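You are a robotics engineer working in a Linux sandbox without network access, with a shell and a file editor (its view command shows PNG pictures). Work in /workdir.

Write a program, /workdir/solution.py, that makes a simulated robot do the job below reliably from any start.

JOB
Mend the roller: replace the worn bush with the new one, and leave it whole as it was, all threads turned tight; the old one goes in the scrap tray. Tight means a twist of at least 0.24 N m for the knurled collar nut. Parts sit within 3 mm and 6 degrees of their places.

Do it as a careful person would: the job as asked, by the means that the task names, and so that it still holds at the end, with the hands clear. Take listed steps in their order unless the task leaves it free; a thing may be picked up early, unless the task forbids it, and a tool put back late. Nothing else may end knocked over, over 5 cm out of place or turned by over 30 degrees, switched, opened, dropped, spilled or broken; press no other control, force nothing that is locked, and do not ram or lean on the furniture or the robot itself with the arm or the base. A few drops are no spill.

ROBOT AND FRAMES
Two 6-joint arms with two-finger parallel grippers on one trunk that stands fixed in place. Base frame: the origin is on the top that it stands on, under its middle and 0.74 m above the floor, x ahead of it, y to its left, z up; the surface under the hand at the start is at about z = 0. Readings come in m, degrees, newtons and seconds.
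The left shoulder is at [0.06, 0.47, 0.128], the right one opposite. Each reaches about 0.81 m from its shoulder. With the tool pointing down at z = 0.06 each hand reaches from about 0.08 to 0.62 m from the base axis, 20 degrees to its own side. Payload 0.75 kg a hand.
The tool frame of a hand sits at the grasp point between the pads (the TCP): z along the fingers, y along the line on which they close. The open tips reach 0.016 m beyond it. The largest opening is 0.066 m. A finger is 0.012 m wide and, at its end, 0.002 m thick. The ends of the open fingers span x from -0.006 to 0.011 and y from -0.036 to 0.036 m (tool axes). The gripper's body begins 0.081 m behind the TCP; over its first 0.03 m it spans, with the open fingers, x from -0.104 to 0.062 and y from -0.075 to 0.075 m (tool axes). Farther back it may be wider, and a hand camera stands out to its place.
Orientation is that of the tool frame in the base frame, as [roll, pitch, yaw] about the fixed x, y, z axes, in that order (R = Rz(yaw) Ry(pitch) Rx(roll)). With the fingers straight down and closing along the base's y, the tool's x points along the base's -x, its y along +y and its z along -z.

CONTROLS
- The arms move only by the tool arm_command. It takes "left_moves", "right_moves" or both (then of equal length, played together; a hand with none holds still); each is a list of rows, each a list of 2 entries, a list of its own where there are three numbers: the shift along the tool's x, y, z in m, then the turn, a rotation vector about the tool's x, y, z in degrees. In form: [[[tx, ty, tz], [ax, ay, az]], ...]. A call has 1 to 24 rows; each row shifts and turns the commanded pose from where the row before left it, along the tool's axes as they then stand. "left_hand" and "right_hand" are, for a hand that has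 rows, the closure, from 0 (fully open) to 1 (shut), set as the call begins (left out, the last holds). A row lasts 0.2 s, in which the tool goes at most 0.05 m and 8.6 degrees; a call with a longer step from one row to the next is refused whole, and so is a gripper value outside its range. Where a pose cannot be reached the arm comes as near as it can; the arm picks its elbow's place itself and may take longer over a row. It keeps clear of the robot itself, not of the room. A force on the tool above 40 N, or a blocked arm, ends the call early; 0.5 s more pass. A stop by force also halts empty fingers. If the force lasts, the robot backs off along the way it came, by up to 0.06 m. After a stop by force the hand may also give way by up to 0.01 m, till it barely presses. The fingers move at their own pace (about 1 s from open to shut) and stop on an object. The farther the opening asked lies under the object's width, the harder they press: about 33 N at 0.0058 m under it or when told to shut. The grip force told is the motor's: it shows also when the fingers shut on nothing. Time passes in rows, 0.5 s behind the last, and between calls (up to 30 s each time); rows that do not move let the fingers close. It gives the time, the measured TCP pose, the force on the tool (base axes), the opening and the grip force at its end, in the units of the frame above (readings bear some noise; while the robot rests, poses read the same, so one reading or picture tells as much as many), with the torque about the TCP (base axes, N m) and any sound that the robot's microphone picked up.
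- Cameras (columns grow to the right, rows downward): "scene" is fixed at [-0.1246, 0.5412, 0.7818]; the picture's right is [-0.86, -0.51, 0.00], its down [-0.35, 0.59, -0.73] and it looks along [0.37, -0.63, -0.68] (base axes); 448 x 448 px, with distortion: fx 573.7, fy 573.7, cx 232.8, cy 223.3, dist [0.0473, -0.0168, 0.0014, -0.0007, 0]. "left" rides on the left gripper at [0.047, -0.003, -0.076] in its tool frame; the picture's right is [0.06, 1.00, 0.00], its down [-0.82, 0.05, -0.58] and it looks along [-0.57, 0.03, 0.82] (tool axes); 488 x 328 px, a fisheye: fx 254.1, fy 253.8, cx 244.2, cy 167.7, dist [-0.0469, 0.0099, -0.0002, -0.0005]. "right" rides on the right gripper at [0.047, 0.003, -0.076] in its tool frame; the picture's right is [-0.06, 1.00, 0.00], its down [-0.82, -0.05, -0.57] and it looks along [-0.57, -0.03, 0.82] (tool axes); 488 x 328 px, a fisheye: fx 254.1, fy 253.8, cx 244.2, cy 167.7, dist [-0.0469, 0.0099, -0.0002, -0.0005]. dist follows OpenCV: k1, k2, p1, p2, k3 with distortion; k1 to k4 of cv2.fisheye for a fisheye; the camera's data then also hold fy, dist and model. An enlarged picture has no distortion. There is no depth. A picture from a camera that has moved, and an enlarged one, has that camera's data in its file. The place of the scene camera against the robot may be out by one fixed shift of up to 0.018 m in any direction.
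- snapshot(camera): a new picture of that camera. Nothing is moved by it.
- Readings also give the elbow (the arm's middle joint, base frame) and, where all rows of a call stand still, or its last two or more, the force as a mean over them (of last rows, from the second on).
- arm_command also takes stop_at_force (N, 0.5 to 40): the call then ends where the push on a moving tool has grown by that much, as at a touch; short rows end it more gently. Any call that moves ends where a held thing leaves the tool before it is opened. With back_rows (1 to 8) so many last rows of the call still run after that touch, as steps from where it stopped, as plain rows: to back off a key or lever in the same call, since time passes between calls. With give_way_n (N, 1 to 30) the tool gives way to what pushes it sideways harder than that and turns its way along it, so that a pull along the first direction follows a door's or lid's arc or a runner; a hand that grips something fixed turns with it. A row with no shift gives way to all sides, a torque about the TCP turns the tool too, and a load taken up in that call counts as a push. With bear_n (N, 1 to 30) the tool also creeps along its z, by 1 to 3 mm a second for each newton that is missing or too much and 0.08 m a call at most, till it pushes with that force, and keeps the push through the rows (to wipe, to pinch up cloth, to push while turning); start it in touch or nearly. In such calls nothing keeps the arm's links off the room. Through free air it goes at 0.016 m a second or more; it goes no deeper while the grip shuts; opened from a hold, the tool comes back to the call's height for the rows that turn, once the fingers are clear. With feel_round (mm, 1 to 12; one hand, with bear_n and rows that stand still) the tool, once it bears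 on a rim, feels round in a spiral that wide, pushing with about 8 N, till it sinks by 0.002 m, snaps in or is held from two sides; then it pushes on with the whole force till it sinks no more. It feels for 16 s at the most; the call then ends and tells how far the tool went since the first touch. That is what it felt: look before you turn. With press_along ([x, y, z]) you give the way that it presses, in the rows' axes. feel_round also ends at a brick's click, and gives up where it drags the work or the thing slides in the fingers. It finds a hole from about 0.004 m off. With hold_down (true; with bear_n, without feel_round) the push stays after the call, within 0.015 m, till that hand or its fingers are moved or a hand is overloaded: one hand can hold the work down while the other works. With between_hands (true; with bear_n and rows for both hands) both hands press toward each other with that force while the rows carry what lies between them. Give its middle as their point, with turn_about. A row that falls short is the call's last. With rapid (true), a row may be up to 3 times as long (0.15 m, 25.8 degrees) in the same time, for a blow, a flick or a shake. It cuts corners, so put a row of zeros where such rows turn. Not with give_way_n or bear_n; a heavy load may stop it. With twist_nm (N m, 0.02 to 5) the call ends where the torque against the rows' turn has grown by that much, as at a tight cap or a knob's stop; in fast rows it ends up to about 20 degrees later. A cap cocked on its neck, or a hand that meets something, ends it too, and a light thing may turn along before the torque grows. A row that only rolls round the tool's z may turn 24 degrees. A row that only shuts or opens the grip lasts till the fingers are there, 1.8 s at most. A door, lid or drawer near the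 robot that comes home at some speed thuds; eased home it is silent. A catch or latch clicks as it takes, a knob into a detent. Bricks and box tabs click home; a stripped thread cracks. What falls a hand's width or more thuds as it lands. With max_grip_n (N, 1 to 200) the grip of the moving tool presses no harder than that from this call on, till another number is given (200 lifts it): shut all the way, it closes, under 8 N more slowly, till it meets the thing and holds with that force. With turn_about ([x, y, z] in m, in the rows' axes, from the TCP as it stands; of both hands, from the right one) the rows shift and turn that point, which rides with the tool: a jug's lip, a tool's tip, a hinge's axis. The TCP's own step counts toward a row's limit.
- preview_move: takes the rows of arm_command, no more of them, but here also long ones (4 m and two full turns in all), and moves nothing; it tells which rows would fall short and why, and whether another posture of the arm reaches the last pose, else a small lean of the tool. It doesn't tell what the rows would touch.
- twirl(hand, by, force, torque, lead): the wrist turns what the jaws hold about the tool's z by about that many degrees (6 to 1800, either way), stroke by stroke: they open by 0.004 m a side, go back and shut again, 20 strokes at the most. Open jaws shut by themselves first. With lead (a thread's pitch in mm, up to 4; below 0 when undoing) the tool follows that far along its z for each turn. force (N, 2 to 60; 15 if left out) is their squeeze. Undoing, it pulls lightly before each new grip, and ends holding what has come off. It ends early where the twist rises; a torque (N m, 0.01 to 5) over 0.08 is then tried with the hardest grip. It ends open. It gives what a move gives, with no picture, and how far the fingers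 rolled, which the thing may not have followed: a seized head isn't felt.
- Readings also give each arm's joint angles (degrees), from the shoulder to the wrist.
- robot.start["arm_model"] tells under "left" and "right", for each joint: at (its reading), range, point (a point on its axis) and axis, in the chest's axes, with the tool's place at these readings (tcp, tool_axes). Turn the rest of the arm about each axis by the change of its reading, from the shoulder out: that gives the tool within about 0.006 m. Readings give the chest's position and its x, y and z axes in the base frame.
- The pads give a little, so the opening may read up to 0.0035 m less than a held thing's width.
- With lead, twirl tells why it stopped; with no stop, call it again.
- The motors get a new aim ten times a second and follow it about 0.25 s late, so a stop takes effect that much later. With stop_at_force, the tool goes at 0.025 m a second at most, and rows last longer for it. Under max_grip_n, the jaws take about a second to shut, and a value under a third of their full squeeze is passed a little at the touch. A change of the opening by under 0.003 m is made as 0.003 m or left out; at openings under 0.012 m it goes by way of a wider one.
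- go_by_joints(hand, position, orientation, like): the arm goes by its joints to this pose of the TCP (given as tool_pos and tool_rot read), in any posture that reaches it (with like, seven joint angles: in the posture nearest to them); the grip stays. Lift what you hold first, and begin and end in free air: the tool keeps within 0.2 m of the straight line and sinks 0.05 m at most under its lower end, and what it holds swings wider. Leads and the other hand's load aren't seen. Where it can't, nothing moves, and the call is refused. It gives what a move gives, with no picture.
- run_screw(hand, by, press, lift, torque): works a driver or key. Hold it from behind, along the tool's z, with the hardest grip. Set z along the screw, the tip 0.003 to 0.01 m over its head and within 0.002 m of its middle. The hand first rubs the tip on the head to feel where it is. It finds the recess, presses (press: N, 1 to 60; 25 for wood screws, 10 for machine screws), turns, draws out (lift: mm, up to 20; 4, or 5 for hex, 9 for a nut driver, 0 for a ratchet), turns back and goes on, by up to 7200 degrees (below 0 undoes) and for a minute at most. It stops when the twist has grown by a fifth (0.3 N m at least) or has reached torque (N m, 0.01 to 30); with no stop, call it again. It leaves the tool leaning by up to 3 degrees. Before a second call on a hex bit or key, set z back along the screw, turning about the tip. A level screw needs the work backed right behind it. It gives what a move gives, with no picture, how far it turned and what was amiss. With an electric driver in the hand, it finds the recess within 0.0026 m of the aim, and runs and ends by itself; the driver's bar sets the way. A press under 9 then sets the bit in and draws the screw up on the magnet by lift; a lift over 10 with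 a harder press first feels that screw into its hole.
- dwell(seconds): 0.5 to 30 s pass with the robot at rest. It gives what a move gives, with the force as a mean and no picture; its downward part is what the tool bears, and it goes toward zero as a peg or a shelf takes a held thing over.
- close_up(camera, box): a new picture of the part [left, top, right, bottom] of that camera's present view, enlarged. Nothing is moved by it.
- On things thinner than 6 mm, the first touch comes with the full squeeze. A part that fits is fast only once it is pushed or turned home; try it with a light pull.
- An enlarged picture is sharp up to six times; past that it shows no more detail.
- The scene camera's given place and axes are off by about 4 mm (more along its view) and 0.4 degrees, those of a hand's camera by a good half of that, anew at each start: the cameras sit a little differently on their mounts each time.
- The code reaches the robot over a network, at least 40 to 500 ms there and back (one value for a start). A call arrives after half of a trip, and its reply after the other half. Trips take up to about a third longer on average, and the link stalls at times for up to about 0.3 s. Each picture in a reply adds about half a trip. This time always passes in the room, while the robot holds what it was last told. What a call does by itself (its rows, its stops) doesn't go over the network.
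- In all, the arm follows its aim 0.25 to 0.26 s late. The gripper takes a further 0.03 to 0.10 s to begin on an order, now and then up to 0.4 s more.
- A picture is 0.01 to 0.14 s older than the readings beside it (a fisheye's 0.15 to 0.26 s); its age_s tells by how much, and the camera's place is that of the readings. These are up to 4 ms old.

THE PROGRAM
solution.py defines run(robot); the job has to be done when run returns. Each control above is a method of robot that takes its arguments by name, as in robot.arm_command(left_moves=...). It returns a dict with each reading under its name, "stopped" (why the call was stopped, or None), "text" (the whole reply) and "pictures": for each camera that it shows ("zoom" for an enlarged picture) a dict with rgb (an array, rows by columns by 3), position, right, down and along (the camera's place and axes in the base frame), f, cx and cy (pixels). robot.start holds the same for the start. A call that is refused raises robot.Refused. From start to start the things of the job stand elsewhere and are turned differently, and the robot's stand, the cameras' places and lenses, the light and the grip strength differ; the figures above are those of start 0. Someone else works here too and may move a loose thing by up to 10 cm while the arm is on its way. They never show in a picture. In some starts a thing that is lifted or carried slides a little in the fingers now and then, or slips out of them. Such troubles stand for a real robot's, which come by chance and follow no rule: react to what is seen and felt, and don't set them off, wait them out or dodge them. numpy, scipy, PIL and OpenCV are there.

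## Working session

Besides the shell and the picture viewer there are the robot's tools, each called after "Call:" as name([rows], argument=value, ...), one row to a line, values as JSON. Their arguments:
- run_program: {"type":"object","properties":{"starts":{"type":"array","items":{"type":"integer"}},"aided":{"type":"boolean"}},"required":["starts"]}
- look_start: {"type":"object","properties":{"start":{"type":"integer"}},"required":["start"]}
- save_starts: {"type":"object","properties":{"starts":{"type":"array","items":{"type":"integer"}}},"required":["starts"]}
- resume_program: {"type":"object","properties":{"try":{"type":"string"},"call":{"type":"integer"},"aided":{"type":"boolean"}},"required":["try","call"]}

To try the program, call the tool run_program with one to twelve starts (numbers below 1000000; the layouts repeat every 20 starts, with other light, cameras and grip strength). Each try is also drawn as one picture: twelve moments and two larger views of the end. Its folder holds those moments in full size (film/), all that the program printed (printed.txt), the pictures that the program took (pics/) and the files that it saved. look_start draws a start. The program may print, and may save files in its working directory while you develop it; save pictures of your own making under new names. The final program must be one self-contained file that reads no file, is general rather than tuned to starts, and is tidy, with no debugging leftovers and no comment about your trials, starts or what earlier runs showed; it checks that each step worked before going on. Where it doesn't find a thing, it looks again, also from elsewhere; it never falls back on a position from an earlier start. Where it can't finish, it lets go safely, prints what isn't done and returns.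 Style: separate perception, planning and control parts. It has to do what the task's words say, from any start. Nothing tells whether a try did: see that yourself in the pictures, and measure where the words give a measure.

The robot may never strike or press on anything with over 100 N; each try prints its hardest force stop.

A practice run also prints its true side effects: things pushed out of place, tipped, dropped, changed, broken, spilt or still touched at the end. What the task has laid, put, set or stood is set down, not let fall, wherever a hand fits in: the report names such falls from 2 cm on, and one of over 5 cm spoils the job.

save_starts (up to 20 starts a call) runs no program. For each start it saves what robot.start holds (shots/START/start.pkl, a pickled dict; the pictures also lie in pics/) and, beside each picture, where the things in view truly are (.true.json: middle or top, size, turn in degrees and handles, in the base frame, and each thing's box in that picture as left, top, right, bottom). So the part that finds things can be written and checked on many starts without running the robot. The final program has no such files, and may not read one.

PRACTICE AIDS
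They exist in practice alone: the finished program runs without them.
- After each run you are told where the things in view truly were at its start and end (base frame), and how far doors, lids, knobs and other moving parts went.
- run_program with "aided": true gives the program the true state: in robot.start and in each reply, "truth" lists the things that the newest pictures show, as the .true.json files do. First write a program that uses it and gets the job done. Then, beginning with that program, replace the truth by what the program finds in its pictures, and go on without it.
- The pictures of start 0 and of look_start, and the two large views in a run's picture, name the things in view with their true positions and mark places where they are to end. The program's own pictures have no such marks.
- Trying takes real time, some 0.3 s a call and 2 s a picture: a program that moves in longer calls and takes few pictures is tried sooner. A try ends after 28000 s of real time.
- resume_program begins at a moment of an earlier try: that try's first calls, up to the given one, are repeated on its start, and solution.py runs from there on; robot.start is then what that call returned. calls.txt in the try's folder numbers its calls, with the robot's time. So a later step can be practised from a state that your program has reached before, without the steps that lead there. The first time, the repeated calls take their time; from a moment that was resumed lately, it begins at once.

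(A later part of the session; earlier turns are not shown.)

```bash
cd /workdir && wc -l src/*.py && cat src/a_base.py src/b_shapes.py
```

```text
  112 src/a_base.py
   94 src/b_shapes.py
  431 src/c_view.py
  249 src/d_plan.py
  322 src/e_arm.py
  575 src/f_job.py
 1783 total
"""Mend the bending roller: take its stack apart, swap the bush and build it up again.

The file has four parts: known shapes, perception, planning and control; the job's steps come last.
Lengths are in metres and angles in radians; poses are 4 x 4 matrices in the robot's base frame.
"""
from collections import namedtuple
from functools import cached_property

import cv2
import numpy as np
from scipy.spatial.transform import Rotation

DEG = np.pi / 180
UP = np.array([0.0, 0.0, 1.0])


class Trouble(Exception):
    """A step did not work out."""


def pose(R=None, p=None):
    T = np.eye(4)
    if R is not None:
        T[:3, :3] = R
    if p is not None:
        T[:3, 3] = p
    return T


def inv(T):
    return pose(T[:3, :3].T, -T[:3, :3].T @ T[:3, 3])


def apply(T, points):
    return np.asarray(points, float) @ T[:3, :3].T + T[:3, 3]


def turn(vector):
    return cv2.Rodrigues(np.asarray(vector, float))[0]


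def turn_vector(R):
    return Rotation.from_matrix(R).as_rotvec()


def unit(v):
    v = np.asarray(v, float)
    return v / np.maximum(np.linalg.norm(v, axis=-1, keepdims=True), 1e-12)


def from_axes(axes):
    u, _, vt = np.linalg.svd(np.array(axes, float).T)
    return u @ vt


def nudged(T, x):
    """T shifted by x[:3] and turned about its own origin by x[3:6], both in the parent's axes."""
    return pose(turn(x[3:6]) @ T[:3, :3], T[:3, 3] + x[:3])


def raised(T, by):
    return pose(p=UP * by) @ T


def lean(T):
    """The sine of the angle between a pose's z axis and the vertical."""
    return np.hypot(*T[:2, 2])


def distance(a, b):
    """How far apart points are as seen from above."""
    return np.linalg.norm((a - b)[..., :2], axis=-1)


def gap(A, B):
    """The nudge that takes pose A to pose B."""
    return np.r_[B[:3, 3] - A[:3, 3], turn_vector(B[:3, :3] @ A[:3, :3].T)]


def wrap(angle):
    return (angle + np.pi) % (2 * np.pi) - np.pi


def facing(yaw, tilt=0.0):
    """Tool axes with the fingers down, the camera looking along the heading yaw and the hand tilted that way."""
    return turn(UP * yaw) @ np.diag([-1.0, 1.0, -1.0]) @ turn([0, tilt, 0])


def heading(T):
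    return np.arctan2(T[1, 1], T[0, 1]) - np.pi / 2


def grid(first, second, step, axes=(0, 1)):
    """Shifts over two ranges along two of the axes."""
    a, b = np.meshgrid(*(np.arange(low, high + step / 2, step) for low, high in (first, second)))
    return a.reshape(-1, 1) * np.eye(3)[axes[0]] + b.reshape(-1, 1) * np.eye(3)[axes[1]]


def robust_fit(misfit, x, scale, prior=0, rounds=3):
    """Gauss-Newton with Cauchy weights; the last `prior` residuals keep their full weight."""
    x = np.array(x, float)
    for _ in range(rounds):
        r = misfit(x)
        J = np.array([(misfit(x + 1e-6 * e) - r) / 1e-6 for e in np.eye(len(x))]).T
        step = np.zeros(len(x))
        for _ in range(4):
            w = 1 / np.sqrt(1 + ((r + J @ step) / scale) ** 2)
            w[len(r) - prior:] = 1
            step = -np.linalg.lstsq(J * w[:, None], r * w, rcond=None)[0]
        x += step
    return x, (J * w[:, None]).T @ (J * w[:, None])

# ---------------------------------------------------------------------------------------------
# Known shapes
# ---------------------------------------------------------------------------------------------

# The roller, in a frame on the table under its pin, with y toward the big bending die.
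PLATE_HALF, PLATE_Y, PLATE_RIM, PLATE_FOOT = 0.0998, (-0.0698, 0.1798), 0.0104, 0.001
DISC_Y, DISC_RADIUS, DISC_RIM = 0.0549, 0.0934, 0.0334
DIE_Y, DIE_RADIUS, DIE_RIM = 0.0948, 0.0432, 0.0725
PLATE_TOP, DISC_TOP, DIE_TOP = 0.012, 0.034, 0.074
SHANK_RADIUS, SHANK_TOP, THREAD_TOP, PIN_TOP, PITCH = 0.010, 0.079, 0.098, 0.1145, 0.0015

TRAY_HALF, TRAY_RIM, TRAY_FLOOR = (0.07, 0.055), 0.035, 0.004
LEAFLET_HALF, LEAFLET_TOP, LEAFLET_LEAN = 0.21, 0.267, 25 * DEG

# A finger in the tool frame, y counted from its inner face: a hull round it, and the ends of its outline's
# straight stretches (tip, heel of the tip, a point up its back, a point up its inner edge).
WIDEST = 0.066
FINGER_HULL = np.array([[11, -1, 18], [-3, -1, 18], [11, 3, 18], [21, 0, -35], [21, 45, -35], [22, 60, -60],
                        [-30, 2, -80], [20, -1, -80], [-30, 60, -80]]) / 1000
FINGER_CORNERS = np.array([[8.9, 0.2, 16.2], [-1.5, 0.2, 16.2], [15.5, 18.2, -20], [-19.7, 4.7, -40]]) / 1000

# Colour changes across an edge, as weights on red, green and blue.
ANY, BRIGHTER, LESS_RED, WARMER = (0, 0, 0), (0.5, 0.5, 0), (-1, 1, 0), (1, 0, -1)


class Part:
    """A turned part of the stack, in a frame at the middle of its foot; all sizes are given in mm.

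    outer and inner are its profile as (radius, height) from the foot up. width is what the fingers span,
    seat the height of its foot on the roller, mouths the heights at which it meets a closer fit on its way there,
    hold the TCP's place (back from the axis, up from the foot) and tint the range of its colour.
    """

    def __init__(self, name, outer, inner, width, seat, mouths, hold, tint):
        self.name, self.tint = name, np.array(tint)
        self.outer, self.inner, self.mouths, self.hold = (np.array(sizes) / 1000 for sizes in (outer, inner, mouths, hold))
        self.width, self.seat = width / 1000, seat / 1000
        self.radius, self.height = max(self.outer[:, 0].max(), self.width / 2), self.outer[-1, 1]
        self.reversible = self.outer[0, 0] == self.outer[-1, 0]
        self.lying = np.pi / 2 + np.arctan2(self.radius - self.width / 2, self.height)

    def contains(self, points, margin=0.0001):
        r, z = np.hypot(points[..., 0], points[..., 1]), points[..., 2]
        between = (r < np.interp(z, *self.outer.T[::-1]) - margin) & (r > np.interp(z, *self.inner.T[::-1]) + margin)
        return between & (z > margin) & (z < self.height - margin)

    def hull(self, margin=0.0):
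        """Corners of a prism round the part."""
        r = self.radius + margin
        angles = np.arange(12) * np.pi / 6
        return np.array([[r * np.cos(a), r * np.sin(a), z] for a in angles for z in (-margin, self.height + margin)])

    def middle(self, place):
        return apply(place, UP * self.height / 2)

    def extent(self, place):
        """The heights of its lowest and its highest point."""
        axis, bulge = place[2, 3] + self.outer[:, 1] * place[2, 2], self.outer[:, 0] * lean(place)
        return (axis - bulge).min(), (axis + bulge).max()

    def resting(self, spot, R):
        """Its pose when it is turned by R and rests on the spot."""
        place = pose(R, spot - R @ UP * self.height / 2)
        return raised(place, spot[2] - self.extent(place)[0])

    def toppled(self):
        """The ways in which it can come to rest other than upright."""
        yaws = np.arange(0, 180 if self.reversible else 360, 15) * DEG
        on_its_side = [turn(UP * yaw) @ turn([0, self.lying, 0]) for yaw in yaws]
        return on_its_side if self.reversible else on_its_side + [turn([0, np.pi, 0])]

    def turned_up(self, place, up):
        """The same pose, told from the other end if both are alike and its axis points away from up."""
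        flip = self.reversible and place[:3, 2] @ up < 0
        return place @ pose(turn([np.pi, 0, 0]), UP * self.height) if flip else place


BUSH_PROFILE = [(20, 0), (20, 4), (14, 4.01), (14, 43), (13, 44)], [(11.3, 0), (10.15, 1), (10.15, 43), (11.3, 44)]
CAP = Part("grease nipple cap", [(9, 0), (9, 14), (7, 16)], [(3.5, 0), (3.5, 11), (0, 11.01)],
           width=18, seat=105, mouths=[114.5], hold=(3, 19), tint=[(-0.15, 0.35, -0.9), (0.2, 2.5, 0.6)])
NUT = Part("collar nut", [(17.15, 0), (17.15, 16)], [(6, 0), (5.25, 0.75), (5.25, 15.25), (6, 16)],
           width=36, seat=89, mouths=[114.5, 98], hold=(0, 21), tint=[(-0.3, -0.6, -0.9), (0.1, 0.25, 0.6)])
COLLAR = Part("thrust collar", [(20.2, 0), (21, 0.8), (21, 9.2), (20.2, 10)], [(6.2, 0), (5.3, 0.9), (5.3, 9.1), (6.2, 10)],
              width=42, seat=79, mouths=[114.5, 98], hold=(3, 17.5), tint=[(-0.35, -0.7, -2.5), (0.1, 0.1, -0.45)])
SLEEVE = Part("steel sleeve", [(23.3, 0), (24.5, 1.2), (24.5, 38.8), (23.3, 40)], [(15.4, 0), (14.3, 1.1), (14.3, 38.9), (15.4, 40)],
              width=49, seat=38, mouths=[78], hold=(0, 30), tint=[(-0.3, -0.6, -1.3), (0.12, 0.25, 0.5)])
WORN_BUSH = Part("worn bush", *BUSH_PROFILE,
                 width=28, seat=34, mouths=[79], hold=(0, 34), tint=[(-0.02, -0.3, -2.2), (0.35, 0.22, -0.4)])
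NEW_BUSH = Part("new bush", *BUSH_PROFILE,
                width=28, seat=34, mouths=[79], hold=(0, 34), tint=[(0.14, 0.24, -1.6), (0.7, 1.6, 0.3)])
AS_FOUND = [WORN_BUSH, SLEEVE, COLLAR, NUT, CAP]
MENDED = [NEW_BUSH, SLEEVE, COLLAR, NUT, CAP]
```

```bash
cd /workdir && cat src/d_plan.py
```

```text
# ---------------------------------------------------------------------------------------------
# Planning
# ---------------------------------------------------------------------------------------------

HOVER = 0.055
TILTS = (-55 * DEG, 40 * DEG)  # how far the hand can tilt, back and forth, with its fingers at the table


def from_cylinder(points, centre, radius, top):
    return np.maximum(distance(points, centre) - radius, points[..., 2] - top)


def from_box(points, frame, half, top):
    local = apply(inv(frame), points)
    return np.maximum(np.max(np.abs(local[..., :2]) - half, -1), local[..., 2] - top)


def from_rod(points, a, b, radius):
    along = np.clip((points - a) @ (b - a) / ((b - a) @ (b - a)), 0, 1)
    return np.linalg.norm(points - a - along[..., None] * (b - a), axis=-1) - radius


def hand_points(opening):
    """Points over the outside of the fingers and the gripper's body, in the tool frame."""
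    fingers = [(x, 500 * opening + y, z) for xs, ys, z in (((-2, 9), (1, 3), 16), ((-7, 12), (1, 11), 0), ((-14, 16), (3, 20), -20),
                                                           ((-22, 22), (5, 42), -45)) for x in xs for y in ys]
    body = [(x, y, z) for z in (-81, -111, -150) for x, y in ((-104, 0), (-104, 30), (-75, 50), (-45, 75), (0, 75), (40, 75),
                                                              (55, 45), (66, 15), (0, 0), (-50, 0), (0, 40), (40, 0))]
    half = np.array(fingers + body) / 1000
    return np.vstack([half, half * [1, -1, 1]])


def opening_for(part):
    return min(part.width + 0.024, WIDEST)


def between(a, b, t, spin):
    """The pose a share t of the way from a to b, turning by spin about the vertical."""
    rest = gap(pose(turn(UP * spin) @ a[:3, :3], a[:3, 3]), b)
    return nudged(pose(turn(UP * spin * t) @ a[:3, :3], a[:3, 3]), rest * t)


def upright(T):
    """The same pose of the tool, but with the fingers straight down."""
    return pose(facing(heading(T)), T[:3, 3])


def above(T, height):
    """The tool's pose, raised so that its lowest point is no lower than the height."""
    return raised(T, max(0.0, height - apply(T, hand_points(WIDEST))[:, 2].min()))


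def holding(part, place, yaw, tilt=0.0):
    """The tool's pose for gripping a part that rests at this pose."""
    if tilt == 0 and place[2, 2] > 0.9:
        return pose(facing(yaw), place[:3, 3]) @ pose(p=[-part.hold[0], 0, -part.hold[1]])
    waist = apply(place, UP * max(part.height / 2, part.hold[1] - 0.006))
    return above(pose(facing(yaw, tilt), waist) @ pose(p=[-0.003, 0, -0.006]), part.extent(place)[0] + 0.0025)


def righting(part, held):
    """The tilt of the hand that has the held part upright."""
    x, _, z = part.turned_up(held, -UP)[:3, 2]
    return np.arctan2(x, -z)


def setting_tilt(part, held):
    """The tilt of the hand for setting a held part down: upright if that can be done and matters, else as it will rest."""
    tilts = wrap(righting(part, held) + np.array([0, part.lying, -part.lying, np.pi]))
    if part is WORN_BUSH:
        return min(tilts, key=abs)
    return np.clip(next(tilt for tilt in tilts if TILTS[0] - 14 * DEG < tilt < TILTS[1] + 14 * DEG), *TILTS)


def setting(part, held, spot, yaw):
    """The tool's pose that has the held part resting on the spot."""
    R = facing(yaw, setting_tilt(part, held))
    return part.resting(spot, R @ held[:3, :3]) @ inv(held)


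def threading(part, held, foot, yaw):
    """The tool's pose that has the held part truly upright, with its foot there."""
    held = part.turned_up(held, -UP)
    R = facing(yaw) @ turn(np.cross(held[:3, 2], -UP))
    return pose(R, foot - R @ held[:3, 3])


class Bench:
    """What rests where on the table and on the roller's pin, and the room that is left between."""

    def __init__(self, roller, shoulders):
        self.roller, self.shoulders = roller, shoulders
        self.stack = {part: raised(roller, part.seat) for part in AS_FOUND}
        self.places = {}
        self.tray = self.leaflet = None
        self.mast = np.zeros(3)
        self.unusable = []

    def on_pin(self, height):
        return self.roller[:3, 3] + UP * height

    def stack_solids(self):
        return [(SHANK_RADIUS, SHANK_TOP), (0.005, PIN_TOP)] + [(part.radius, part.extent(place)[1]) for part, place in self.stack.items()]

    def in_tray(self, point):
        return self.tray is not None and from_box(point, self.tray, TRAY_HALF, TRAY_RIM) < 0

    def ground(self, points):
        """The height of the surface under each point."""
        flat, disc, die = points * [1, 1, 0], apply(self.roller, [0, DISC_Y, 0]), apply(self.roller, [0, DIE_Y, 0])
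        on_plate = from_box(flat, pose(self.roller[:3, :3], disc), (PLATE_HALF, PLATE_Y[1] - DISC_Y), 1) < 0
        return np.select([distance(flat, die) < DIE_RADIUS, distance(flat, disc) < DISC_RADIUS, on_plate, self.in_tray(flat)],
                         [DIE_TOP, DISC_TOP, PLATE_TOP, TRAY_FLOOR], 0.0)

    def on_ground(self, point):
        return np.array([*point[:2], self.ground(point)])

    def from_roller(self, points):
        return np.min([from_box(points, self.roller @ pose(p=[0, DISC_Y, 0]), (PLATE_HALF, PLATE_Y[1] - DISC_Y), PLATE_TOP),
                       from_cylinder(points, apply(self.roller, [0, DISC_Y, 0]), DISC_RADIUS, DISC_TOP),
                       from_cylinder(points, apply(self.roller, [0, DIE_Y, 0]), DIE_RADIUS, DIE_TOP),
                       from_cylinder(points, apply(self.roller, [0, DIE_Y, 0]), 0.012, DIE_TOP + 0.009)], 0)

    def from_robot(self, points):
        knee = self.mast + [-0.03, 0, 0.18]
        gaps = [from_cylinder(points, self.mast, 0.058, 0.05), from_cylinder(points, self.mast, 0.046, 0.115),
                from_rod(points, self.mast + [-0.01, 0, 0.1], knee, 0.027), from_rod(points, knee, knee + [-0.3, 0, 0.17], 0.03)]
        for shoulder in self.shoulders:
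            gaps += [from_cylinder(points, shoulder, 0.115, 0.03), from_cylinder(points, shoulder, 0.065, 0.2),
                     from_box(points, pose(p=shoulder * [1, 1, 0] - [0.12, 0, 0]), (0.1, 0.06), 0.07)]
        return np.min(gaps, 0)

    def from_leaflet(self, points):
        if self.leaflet is None:
            return np.ones(points.shape[:-1])
        x, y, z = np.moveaxis(apply(inv(self.leaflet), points), -1, 0)
        face = z * np.sin(LEAFLET_LEAN) - x * np.cos(LEAFLET_LEAN) - 0.008
        return np.max([face, np.abs(y) - LEAFLET_HALF - 0.015, z - LEAFLET_TOP, x - 0.22], 0)

    def room(self, points, ignore=()):
        """How far each point is from the nearest thing, leaving out the parts, "pin" or "tray" named."""
        gaps = [self.from_roller(points), self.from_robot(points), self.from_leaflet(points)]
        gaps += [from_cylinder(points, part.middle(place), np.hypot(part.radius, part.height / 2 * lean(place)), part.extent(place)[1])
                 for part, place in self.places.items() if part not in ignore]
        if "pin" not in ignore:
            gaps += [from_cylinder(points, self.roller[:3, 3], *solid) for solid in self.stack_solids()]
        if self.tray is not None and "tray" not in ignore:
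            walls = from_box(points, self.tray, np.add(TRAY_HALF, 0.005), TRAY_RIM)
            gaps.append(np.maximum(walls, -from_box(points, self.tray, np.subtract(TRAY_HALF, 0.008), 1)))
        return np.min(gaps, 0)

    def clearance(self, poses, points, ignore=()):
        """The least room round points that ride with the tool, for each pose."""
        poses = np.array(poses)
        return self.room(np.einsum("nij,mj->nmi", poses[:, :3, :3], points) + poses[:, None, :3, 3], ignore).min(1)

    def best_pose(self, chain, poses, costs, opening, ignore):
        """Of these poses, the cheapest that the hand can come down to with room to spare, and that room."""
        there, *over = (self.clearance([raised(T, z) for T in poses], hand_points(opening), ignore) for z in (0, 0.012, 0.035, 0.06))
        room = np.where(there < 0, there - 0.01, np.minimum(np.min(over, 0), there + 0.008))
        for i in np.argsort(costs - np.minimum(room, 0.015)):
            if chain.reaches(poses[i]) and chain.reaches(upright(raised(poses[i], HOVER))):
                return poses[i], room[i]
        return None, -np.inf

    def best_heading(self, chain, tool_at, opening, ignore, liked=0.0):
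        """The pose tool_at(yaw) with room to spare whose heading is nearest the liked one, and that room."""
        turns = np.arange(-180, 180, 15) * DEG
        return self.best_pose(chain, [tool_at(liked + angle) for angle in turns], 0.002 * np.abs(turns), opening, ignore)

    def grasp(self, chain, part):
        """How to take a loose part; one that has toppled is taken at a tilt that lets the hand stand it up."""
        place = self.places[part]
        yaws = np.arange(-180, 180, 15) * DEG if lean(place) < 0.5 else np.arctan2(*place[1::-1, 2]) + np.array([0, np.pi])
        stays = place[2, 2] > 0.9 or part is WORN_BUSH
        poses, costs = [], []
        for tilt in np.array([0, -15, 15, -30, 30, 40, -45, -55]) * DEG:
            for yaw in yaws:
                poses.append(holding(part, place, yaw, tilt))
                needed = 0.0 if stays else righting(part, inv(poses[-1]) @ place)
                beyond = max(needed - TILTS[1], TILTS[0] - needed, 0)
                costs.append(0.001 * abs(wrap(yaw)) + (0.02 if stays else 0.002) * abs(tilt) + 0.015 * beyond)
        grasp, room = self.best_pose(chain, poses, np.array(costs), opening_for(part), [part])
        if room < -0.016:
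            raise Trouble(f"the hand has no room to take the {part.name}")
        return grasp

    def free_spots(self, part, chains, near, avoid=(), wanted=0.05):
        """Spots for a part that each of the arms reaches, those with the wanted room and near a point first."""
        spots = TABLE[::2, ::2].reshape(-1, 3)
        room = np.where(self.ground(spots) > 0, 0, self.room(spots, [part]))
        for other in [place[:3, 3] for p, place in self.places.items() if p is not part] + self.unusable + list(avoid):
            room = np.minimum(room, distance(spots, other) - 0.035)
        cost = distance(spots, near) + 8 * np.maximum(wanted - room, 0)
        cost += 4 * np.maximum(0.09 - self.from_robot(spots), 0) + 4 * np.maximum(0.1 - self.from_leaflet(spots), 0)
        usable = (room > part.radius + 0.008) & (apply(inv(self.roller), spots)[:, 0] > -0.32)
        for chain in chains:
            usable &= (chain.spare_reach(spots + UP * 0.09) > 0) & (distance(spots, chain.shoulder) > 0.19)
        return spots[usable][np.argsort(cost[usable])]

    def parking(self, chain, part, held, taker, near, avoid=()):
        """The spot and the heading at which an arm is to set a held part down for the taker to take it up again."""
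        plain = abs(righting(part, held)) < 20 * DEG or part is WORN_BUSH
        for spot in self.free_spots(part, [chain, taker], near, avoid, 0.05 if plain else 0.09)[:400:1 if plain else 4]:
            liked = 0.0 if plain else chain.bearing(spot) + np.pi / 2
            T, room = self.best_heading(chain, lambda yaw: setting(part, held, spot, yaw), WIDEST, [part], liked)
            if room > 0.01 and self.best_heading(taker, lambda yaw: holding(part, pose(p=spot), yaw), WIDEST, [part])[1] > 0.01:
                return spot, heading(T)
        raise Trouble(f"there is no room to set the {part.name} down")

    def lookout(self, chain, target, yaw, height, points, aside=0.0):
        """A pose with room round it from which the hand's camera sees the target, that far to one side."""
        yaw = chain.bearing(target) + np.clip(wrap(yaw - chain.bearing(target)), -135 * DEG, 135 * DEG)
        spots = target * [1, 1, 0] + grid((-0.21, 0.21), (-0.21, 0.21), 0.03) @ turn(-UP * yaw) + UP * height
        spots = np.array([chain.within_reach(spot) for spot in spots])
        poses = [pose(facing(yaw), spot) for spot in spots]
        ahead, left, _ = ((spots - target) @ turn(UP * yaw)).T
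        cost = np.hypot(2 * ahead, np.abs(left) - aside) + 30 * np.maximum(0.025 - self.clearance(poses, points), 0)
        cost += 10 * (distance(spots, chain.shoulder) < 0.2) + 10 * ~np.array([chain.reaches(T) for T in poses])
        return poses[np.argmin(cost + 0.05 * distance(spots, chain.shoulder))]

    def way(self, chain, start, goal, points):
        """Poses by which the hand, with these points riding on it, gets from start to goal with room to spare."""
        def cost(stops):
            samples = [between(a, b, t, chain.spin(a, b)) for a, b in zip([start] + stops, stops) for t in np.linspace(0, 1, 10)]
            steps = np.linalg.norm(np.diff([T[:3, 3] for T in samples], axis=0), axis=1) + 0.002
            room = np.minimum(self.clearance(samples, points), [apply(T, points)[:, 2].min() - 0.025 for T in samples])
            room = np.minimum(room, [distance(T[:3, 3], chain.shoulder) - 0.14 for T in samples])
            return np.sum(steps * (1 + (np.maximum(0.025 - room[1:], 0) / 0.005) ** 2))

        options = [[goal]]
        for height in (0.1, 0.14, 0.17, 0.2, 0.25, 0.31):
            first, last = (chain.moved(T, [*T[:2, 3], max(height, T[2, 3])]) for T in (start, goal))
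            options.append([first, last, goal])
            options += [[first, chain.moved(T, [x, (start[1, 3] + goal[1, 3]) / 2, height]), last, goal]
                        for x in (0.16, 0.22) for T in (start, goal)]
        return min(options, key=cost)

    def stroke(self, chain):
        """The widest range of headings through which the hand can turn the nut."""
        yaws = np.arange(-155, 156, 10) * DEG + chain.bearing(self.roller[:3, 3])
        poses = [holding(NUT, raised(self.roller, NUT.seat), yaw) for yaw in yaws]
        room = self.clearance(poses, hand_points(NUT.width + 0.016), ["pin"])
        runs = [(i, j) for i in range(len(yaws)) for j in range(i + 6, min(i + 25, len(yaws)))]
        i, j = max(runs, key=lambda run: min(room[run[0]:run[1] + 1].min(), 0.02) + 0.0005 * (run[1] - run[0])
                   + 1e-5 * np.cos(yaws[run[1]]))
        return yaws[i], yaws[j]
```

```bash
cd /workdir && cat src/e_arm.py
```

```text
# ---------------------------------------------------------------------------------------------
# Control
# ---------------------------------------------------------------------------------------------

STILL = [[0, 0, 0], [0, 0, 0]]
MOST_ROLL = 157 * DEG


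class Slip(Trouble):
    """A hand has lost what it held."""

    def __init__(self, arm, part):
        super().__init__(f"the {part.name} slipped from the {arm.side} hand")
        self.part, self.near = part, (arm.pose[:3, 3] + arm.came_from) / 2


class Chain:
    """An arm's kinematics."""

    def __init__(self, start, side):
        model = start["arm_model"][side]
        chest = pose(from_axes(start["chest axes"]), start["chest position"])
        self.live = [i for i, axis in enumerate(model["axis"]) if np.linalg.norm(axis) > 0.5]
        self.at = np.radians(model["at"])[self.live]
        self.limits = np.radians(model["range"])[self.live]
        self.axes = unit(np.array(model["axis"])[self.live] @ chest[:3, :3].T)
        self.points = apply(chest, np.array(model["point"])[self.live])
        self.tool_at = chest @ pose(from_axes(model["tool_axes"]), model["tcp"])
        self.shoulder, elbow, wrist = self.points[[1, 2, 4]]
        self.span = np.linalg.norm(elbow - self.shoulder) + np.linalg.norm(wrist - elbow) - 0.025
        self.hand_length = np.linalg.norm(self.tool_at[:3, 3] - wrist)
        self.roll_sense = -np.sign(self.axes[5] @ self.tool_at[:3, 2])

    def bearing(self, position):
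        return np.arctan2(*(position - self.shoulder)[1::-1])

    def roll(self, T):
        """How far the wrist is turned from the middle of its range, with the hand pointing down at T."""
        return wrap(heading(T) - self.bearing(T[:3, 3]))

    def spin(self, a, b):
        """The turn about the vertical that takes the hand from a to b within its wrist's range."""
        return self.roll(b) - self.roll(a) + wrap(self.bearing(b[:3, 3]) - self.bearing(a[:3, 3]))

    def moved(self, T, position):
        """The pose within reach that is nearest the position and has the wrist as it is at T."""
        position = self.within_reach(np.array(position))
        return pose(turn(UP * (self.bearing(position) - self.bearing(T[:3, 3]))) @ T[:3, :3], position)

    def spare_reach(self, positions):
        """How much farther the arm could comfortably stretch, with the fingers pointing down."""
        return self.span - np.linalg.norm(positions + UP * self.hand_length - self.shoulder, axis=-1)

    def within_reach(self, position):
        """The position, drawn in toward the shoulder's upright axis as far as needed."""
        out = (position - self.shoulder) * [1, 1, 0]
        rise = position[2] + self.hand_length - self.shoulder[2]
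        return position - unit(out) * max(np.linalg.norm(out) - np.sqrt(self.span**2 - rise**2), 0)

    def allows(self, q, margin=0.0):
        return np.all((q > self.limits[:, 0] + margin) & (q < self.limits[:, 1] - margin))

    def reaches(self, T):
        """Whether the hand gets to T with the joints well within their ranges and the wrist well bent."""
        if lean(T) < 0.1:
            return abs(self.roll(T)) <= MOST_ROLL
        swing = self.bearing(T[:3, 3]) * self.axes[0, 2]
        q = self.joints(T, np.array([swing, 20 * DEG, 90 * DEG, 0, 70 * DEG, self.roll(T) * self.roll_sense]))
        return np.abs(gap(self.tool(q), T)).max() < 1e-4 and self.allows(q, 12 * DEG) and q[2] > 25 * DEG and q[4] > 25 * DEG

    def frames(self, q):
        """The tool's pose and each joint's axis and point at the joint angles q."""
        T, axes, points = np.eye(4), [], []
        for axis, point, angle in zip(self.axes, self.points, q - self.at):
            axes.append(T[:3, :3] @ axis)
            points.append(apply(T, point))
            R = turn(axis * angle)
            T = T @ pose(R, point - R @ point)
        return T @ self.tool_at, np.array(axes), np.array(points)

    def tool(self, q):
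        return self.frames(q)[0]

    def joints(self, T, q):
        """The joint angles near q that put the tool at T, or as near to it as they can."""
        for _ in range(40):
            now, axes, points = self.frames(q)
            miss = gap(now, T)
            if np.abs(miss).max() < 1e-6:
                break
            J = np.c_[np.cross(axes, now[:3, 3] - points), axes].T
            step = np.linalg.solve(J.T @ J + 1e-5 * np.eye(6), J.T @ miss)
            q = q + step * min(1.0, 0.4 / max(np.abs(step).max(), 1e-9))
        return q


class Calibration:
    """Where a hand truly is at given joint readings, learned from its sightings of the roller.

    A Kalman filter holds joint offsets, a shift of the arm's base, a nudge of the camera's mount,
    and a local error that fades with the distance from the last sighting.
    """

    LOCAL = np.r_[[0.001] * 3, [0.25 * DEG] * 3]
    SPREAD = np.r_[[3 * DEG] * 6, 0.012, 0.012, 0.004, [0.5 * DEG] * 3, [0.0003] * 3, [0.15 * DEG] * 3, LOCAL]

    def __init__(self, chain, mount):
        self.chain, self.mount = chain, mount
        self.x, self.cover = np.zeros(24), np.diag(self.SPREAD**2)
        self.sighted_at, self.sightings = None, 0

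    def fade(self, q):
        if self.sighted_at is None:
            return 0.0
        return np.exp(-np.linalg.norm((q - self.sighted_at) * [2.5, 2.5, 2.5, 1, 1, 0.6]))

    def base(self, x):
        shoulder = pose(p=self.chain.shoulder)
        return nudged(shoulder, x[6:12]) @ inv(shoulder)

    def tool(self, q, x=None):
        x = self.x if x is None else x
        return nudged(self.base(x) @ self.chain.tool(q + x[:6]), x[18:] * self.fade(q))

    def eye(self, x=None):
        """The camera's pose in the tool frame."""
        return nudged(self.mount, (self.x if x is None else x)[12:18])

    def camera(self, q, x=None):
        return self.tool(q, x) @ self.eye(x)

    def joints(self, T, q):
        for _ in range(2):
            plain = inv(self.base(self.x)) @ nudged(T, -self.x[18:] * self.fade(q))
            q = self.chain.joints(plain, q + self.x[:6]) - self.x[:6]
        return q

    def expect(self, q):
        """Move the filter on to q; gives the camera's pose and how it hangs on the parameters."""
        keep = np.r_[np.ones(18), np.full(6, 0.97 * self.fade(q))]
        self.x, self.sighted_at = self.x * keep, q
        self.cover = self.cover * np.outer(keep, keep) + np.diag((1 - keep**2) * self.SPREAD**2)
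        camera = self.camera(q)
        return camera, np.array([gap(camera, self.camera(q, self.x + 1e-6 * e)) / 1e-6 for e in np.eye(24)]).T

    def learn(self, q, slopes, camera, cover):
        """Take in that the camera is at this pose, with this remaining covariance."""
        before = slopes @ self.cover @ slopes.T
        gain = self.cover @ slopes.T @ np.linalg.inv(before)
        for _ in range(4):
            self.x = self.x + gain @ gap(self.camera(q), camera)
        self.cover = self.cover - gain @ (before - cover) @ gain.T
        self.sightings += 1


class Arm:
    """Moves one hand to true poses, making up for the play that friction gives each joint."""

    def __init__(self, robot, side):
        self.robot, self.side = robot, side
        self.chain = Chain(robot.start, side)
        self.take(robot.start)
        self.aim = self.q
        self.play = np.ones(6)
        self.doubt = np.tile(np.diag([(0.4 * DEG) ** 2, 0.3**2]), (6, 1, 1))
        self.given_mount = inv(self.read) @ View(robot.start["pictures"][side]).given
        self.calibration = Calibration(self.chain, self.given_mount)
        self.part = self.held = None
        self.rest_pose = pose(facing(0), self.chain.shoulder * [1, 0.9, 0] + [0.19, 0, 0.33])
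        self.came_from, self.sounds = self.pose[:3, 3], ""

    def take(self, reply):
        self.reply = reply
        reading = lambda name: np.array(reply[f"{self.side}_{name}"], float)
        self.read = pose(Rotation.from_euler("xyz", reading("tool_rot"), degrees=True).as_matrix(), reading("tool_pos"))
        self.q = self.chain.joints(self.read, np.radians(reading("joint angles"))[self.chain.live])
        self.opening, self.force, self.twist = float(reading("opening")), reading("wrist_force"), reading("torque")[2]

    @property
    def pose(self):
        return self.calibration.tool(self.q)

    def points(self):
        """Points over the hand and what it holds, in the tool frame."""
        return np.vstack([hand_points(self.opening)] + ([] if self.part is None else [apply(self.held, self.part.hull())]))

    def band(self, q):
        """How far each joint usually trails its aim."""
        reach = np.linalg.norm((self.chain.tool(q)[:3, 3] - self.chain.shoulder)[:2])
        return np.array([0.18, 0.2 + 2.0 * reach, 0.42, 0.2, 0.26, 0.2]) * DEG

    def play_rows(self, rows, aim, grip=None, **options):
        """Send rows that end at the joint aim; tells whether all of them ran."""
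        options[f"{self.side}_moves"], self.came_from = rows, self.pose[:3, 3]
        if grip is not None:
            options[f"{self.side}_hand"] = float(np.clip(1 - grip / WIDEST, 0, 1))
        try:
            self.take(self.robot.arm_command(**options))
        except self.robot.Refused as refusal:
            raise Trouble(f"a move of the {self.side} arm was refused: {refusal}") from refusal
        self.aim = aim
        self.sounds += str(self.reply.get("heard", ""))
        if self.reply["stopped"]:
            self.forget_aim()
        if self.part is not None and ("left the tool" in str(self.reply["stopped"]) or not self.grips(self.part)):
            part, self.part = self.part, None
            raise Slip(self, part)
        return not self.reply["stopped"]

    def send(self, aims, **options):
        """Pass through these joint aims, in rows and calls no longer than the robot takes."""
        step = lambda a, b: gap(np.eye(4), inv(self.chain.tool(a)) @ self.chain.tool(b))
        stops = [self.aim]
        for a, b in zip([self.aim] + aims, aims):
            count = int(np.linalg.norm(step(a, b).reshape(2, 3) / [[0.045], [8 * DEG]], axis=1).max()) + 1
            stops += [a + (b - a) * k / count for k in range(1, count + 1)]
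        rows = [(step(a, b).reshape(2, 3) / [[1], [DEG]]).tolist() for a, b in zip(stops, stops[1:])]
        return all(self.play_rows(rows[i:i + 24], stops[i + len(rows[i:i + 24])], **options) for i in range(0, len(rows), 24))

    def roll(self, angle, step=20 * DEG, **options):
        """Turn the wrist alone, anticlockwise as seen from above; tells whether it turned all the way."""
        calls = int(np.ceil(abs(angle) / step / 23))
        count = int(np.ceil(abs(angle) / step / calls))
        rows = [[[0, 0, 0], [0, 0, -angle / calls / count / DEG]]] * count + [STILL]
        return all(self.play_rows(rows, self.aim + np.eye(6)[5] * self.chain.roll_sense * angle / calls, **options) for _ in range(calls))

    def grips(self, part):
        return part.width - 0.005 < self.opening < 2 * part.radius + 0.003

    def forget_aim(self):
        self.aim = self.q
        self.doubt[:, 0, 0] += (0.5 * DEG) ** 2

    def route(self, T, pace):
        """Joint angles along the straight way to T."""
        start = self.pose
        spin = self.chain.spin(start, T)
        rest = gap(pose(turn(UP * spin) @ start[:3, :3], start[:3, 3]), T)
        count = int(np.ceil(max(np.linalg.norm(rest[:3]) / pace, (abs(spin) + np.linalg.norm(rest[3:])) / (6.5 * DEG), 1)))
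        way = [self.q]
        for t in np.arange(1, count + 1) / count:
            way.append(self.calibration.joints(between(start, T, t, spin), way[-1]))
        return way

    def follow(self, way, free=True, **options):
        """Lead each joint along the way by its play, and learn that play from where the joint ends."""
        band = self.band(way[-1])
        lead, sense, aims = self.aim - way[0], np.zeros(6), []
        for before, q in zip(way, way[1:]):
            moving = np.abs(q - before) > 0.05 * DEG / (len(way) - 1)
            sense = np.where(moving, np.sign(q - before), sense)
            lead = np.where(moving, sense * self.play * self.band(q), lead)
            if not aims:
                aims.append(before + np.where(moving, 0.8 * lead, lead))
            aims.append(q + lead)
        rest = way[-1] + np.where(sense == 0, lead, 0.3 * lead)
        if not self.send(aims + [aims[-1]] * 2 + [rest], **options):
            return False
        self.doubt[:, 0, 0] += (0.05 * DEG + 0.03 * np.abs(way[-1] - way[0]).max()) ** 2
        self.doubt[:, 1, 1] += 0.03**2
        if free:
            slope = np.c_[np.abs(sense), sense * band]
            spread = np.einsum("jab,jb->ja", self.doubt, slope)
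            gain = spread / (np.sum(slope * spread, 1) + (0.05 * DEG) ** 2)[:, None]
            self.doubt -= gain[:, :, None] * spread[:, None, :]
            shift, growth = gain.T * (way[-1] - self.q)
            self.aim, self.play = self.aim - shift, np.clip(self.play + growth, 0.3, 2.0)
        return True

    def go(self, T, pace=0.03, free=True, **options):
        """One straight move to T. Unless it is meant to be free of contact, it tells whether it ran to its end."""
        for _ in range(8):
            way = self.route(T, pace)
            if not self.chain.allows(way[-1]):
                raise Trouble(f"a pose is out of the {self.side} arm's range")
            ran = self.follow(way[:20], free, **options)
            if free and not ran:
                raise Trouble(f"the {self.side} arm was stopped: {self.reply['stopped']}")
            if self.miss(self.calibration.tool(way[:20][-1])) > 0.06 and ran:
                self.forget_aim()
                raise Trouble(f"the {self.side} arm did not follow")
            if len(way) <= 20 or not ran:
                break
        return ran

    def miss(self, T):
        error = gap(self.pose, T)
        return np.linalg.norm(error[:3]) + 0.04 * np.linalg.norm(error[3:])

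    def settle(self, T, within=0.001, tries=6, **options):
        """Go to T and correct till the hand is that near to it."""
        for _ in range(tries):
            if self.miss(T) < within:
                break
            self.go(T, **options)
        if self.miss(T) > within + 0.006:
            raise Trouble(f"something is in the way of the {self.side} hand")

    @property
    def give(self):
        """How far the arm yields to about 10 N from below."""
        return np.clip(0.04 * distance(self.pose[:3, 3], self.chain.shoulder) ** 2, 0.002, 0.0065)

    def touch_down(self, T, deepest):
        """Lower the hand toward T, and past it if need be, till what it holds stands on something."""
        if self.pose[2, 3] > T[2, 3] + 0.006:
            self.go(raised(T, 0.005), pace=0.005, free=False)
        unloaded, step = self.force[2], max(self.give / 2, 0.0015)
        for depth in np.arange(self.give / 2, deepest + 2 * self.give, step):
            before = self.pose[2, 3]
            ran = self.go(raised(T, -depth), pace=0.002, free=False)
            lag, push = self.pose[2, 3] - T[2, 3] + depth, self.force[2] - unloaded
            note("push", depth, lag, before - self.pose[2, 3], push, self.give)
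            halted = before - self.pose[2, 3] < 0.4 * step and (lag > self.give or push > 5)
            if ran and (halted or push > 9 and lag > 0.3 * self.give):
                return
        raise Trouble(f"the {self.part.name} finds nothing to stand on")

    def grip(self, opening):
        """Open or shut the fingers, and stop pressing on anything."""
        self.send([self.q], grip=opening)
```

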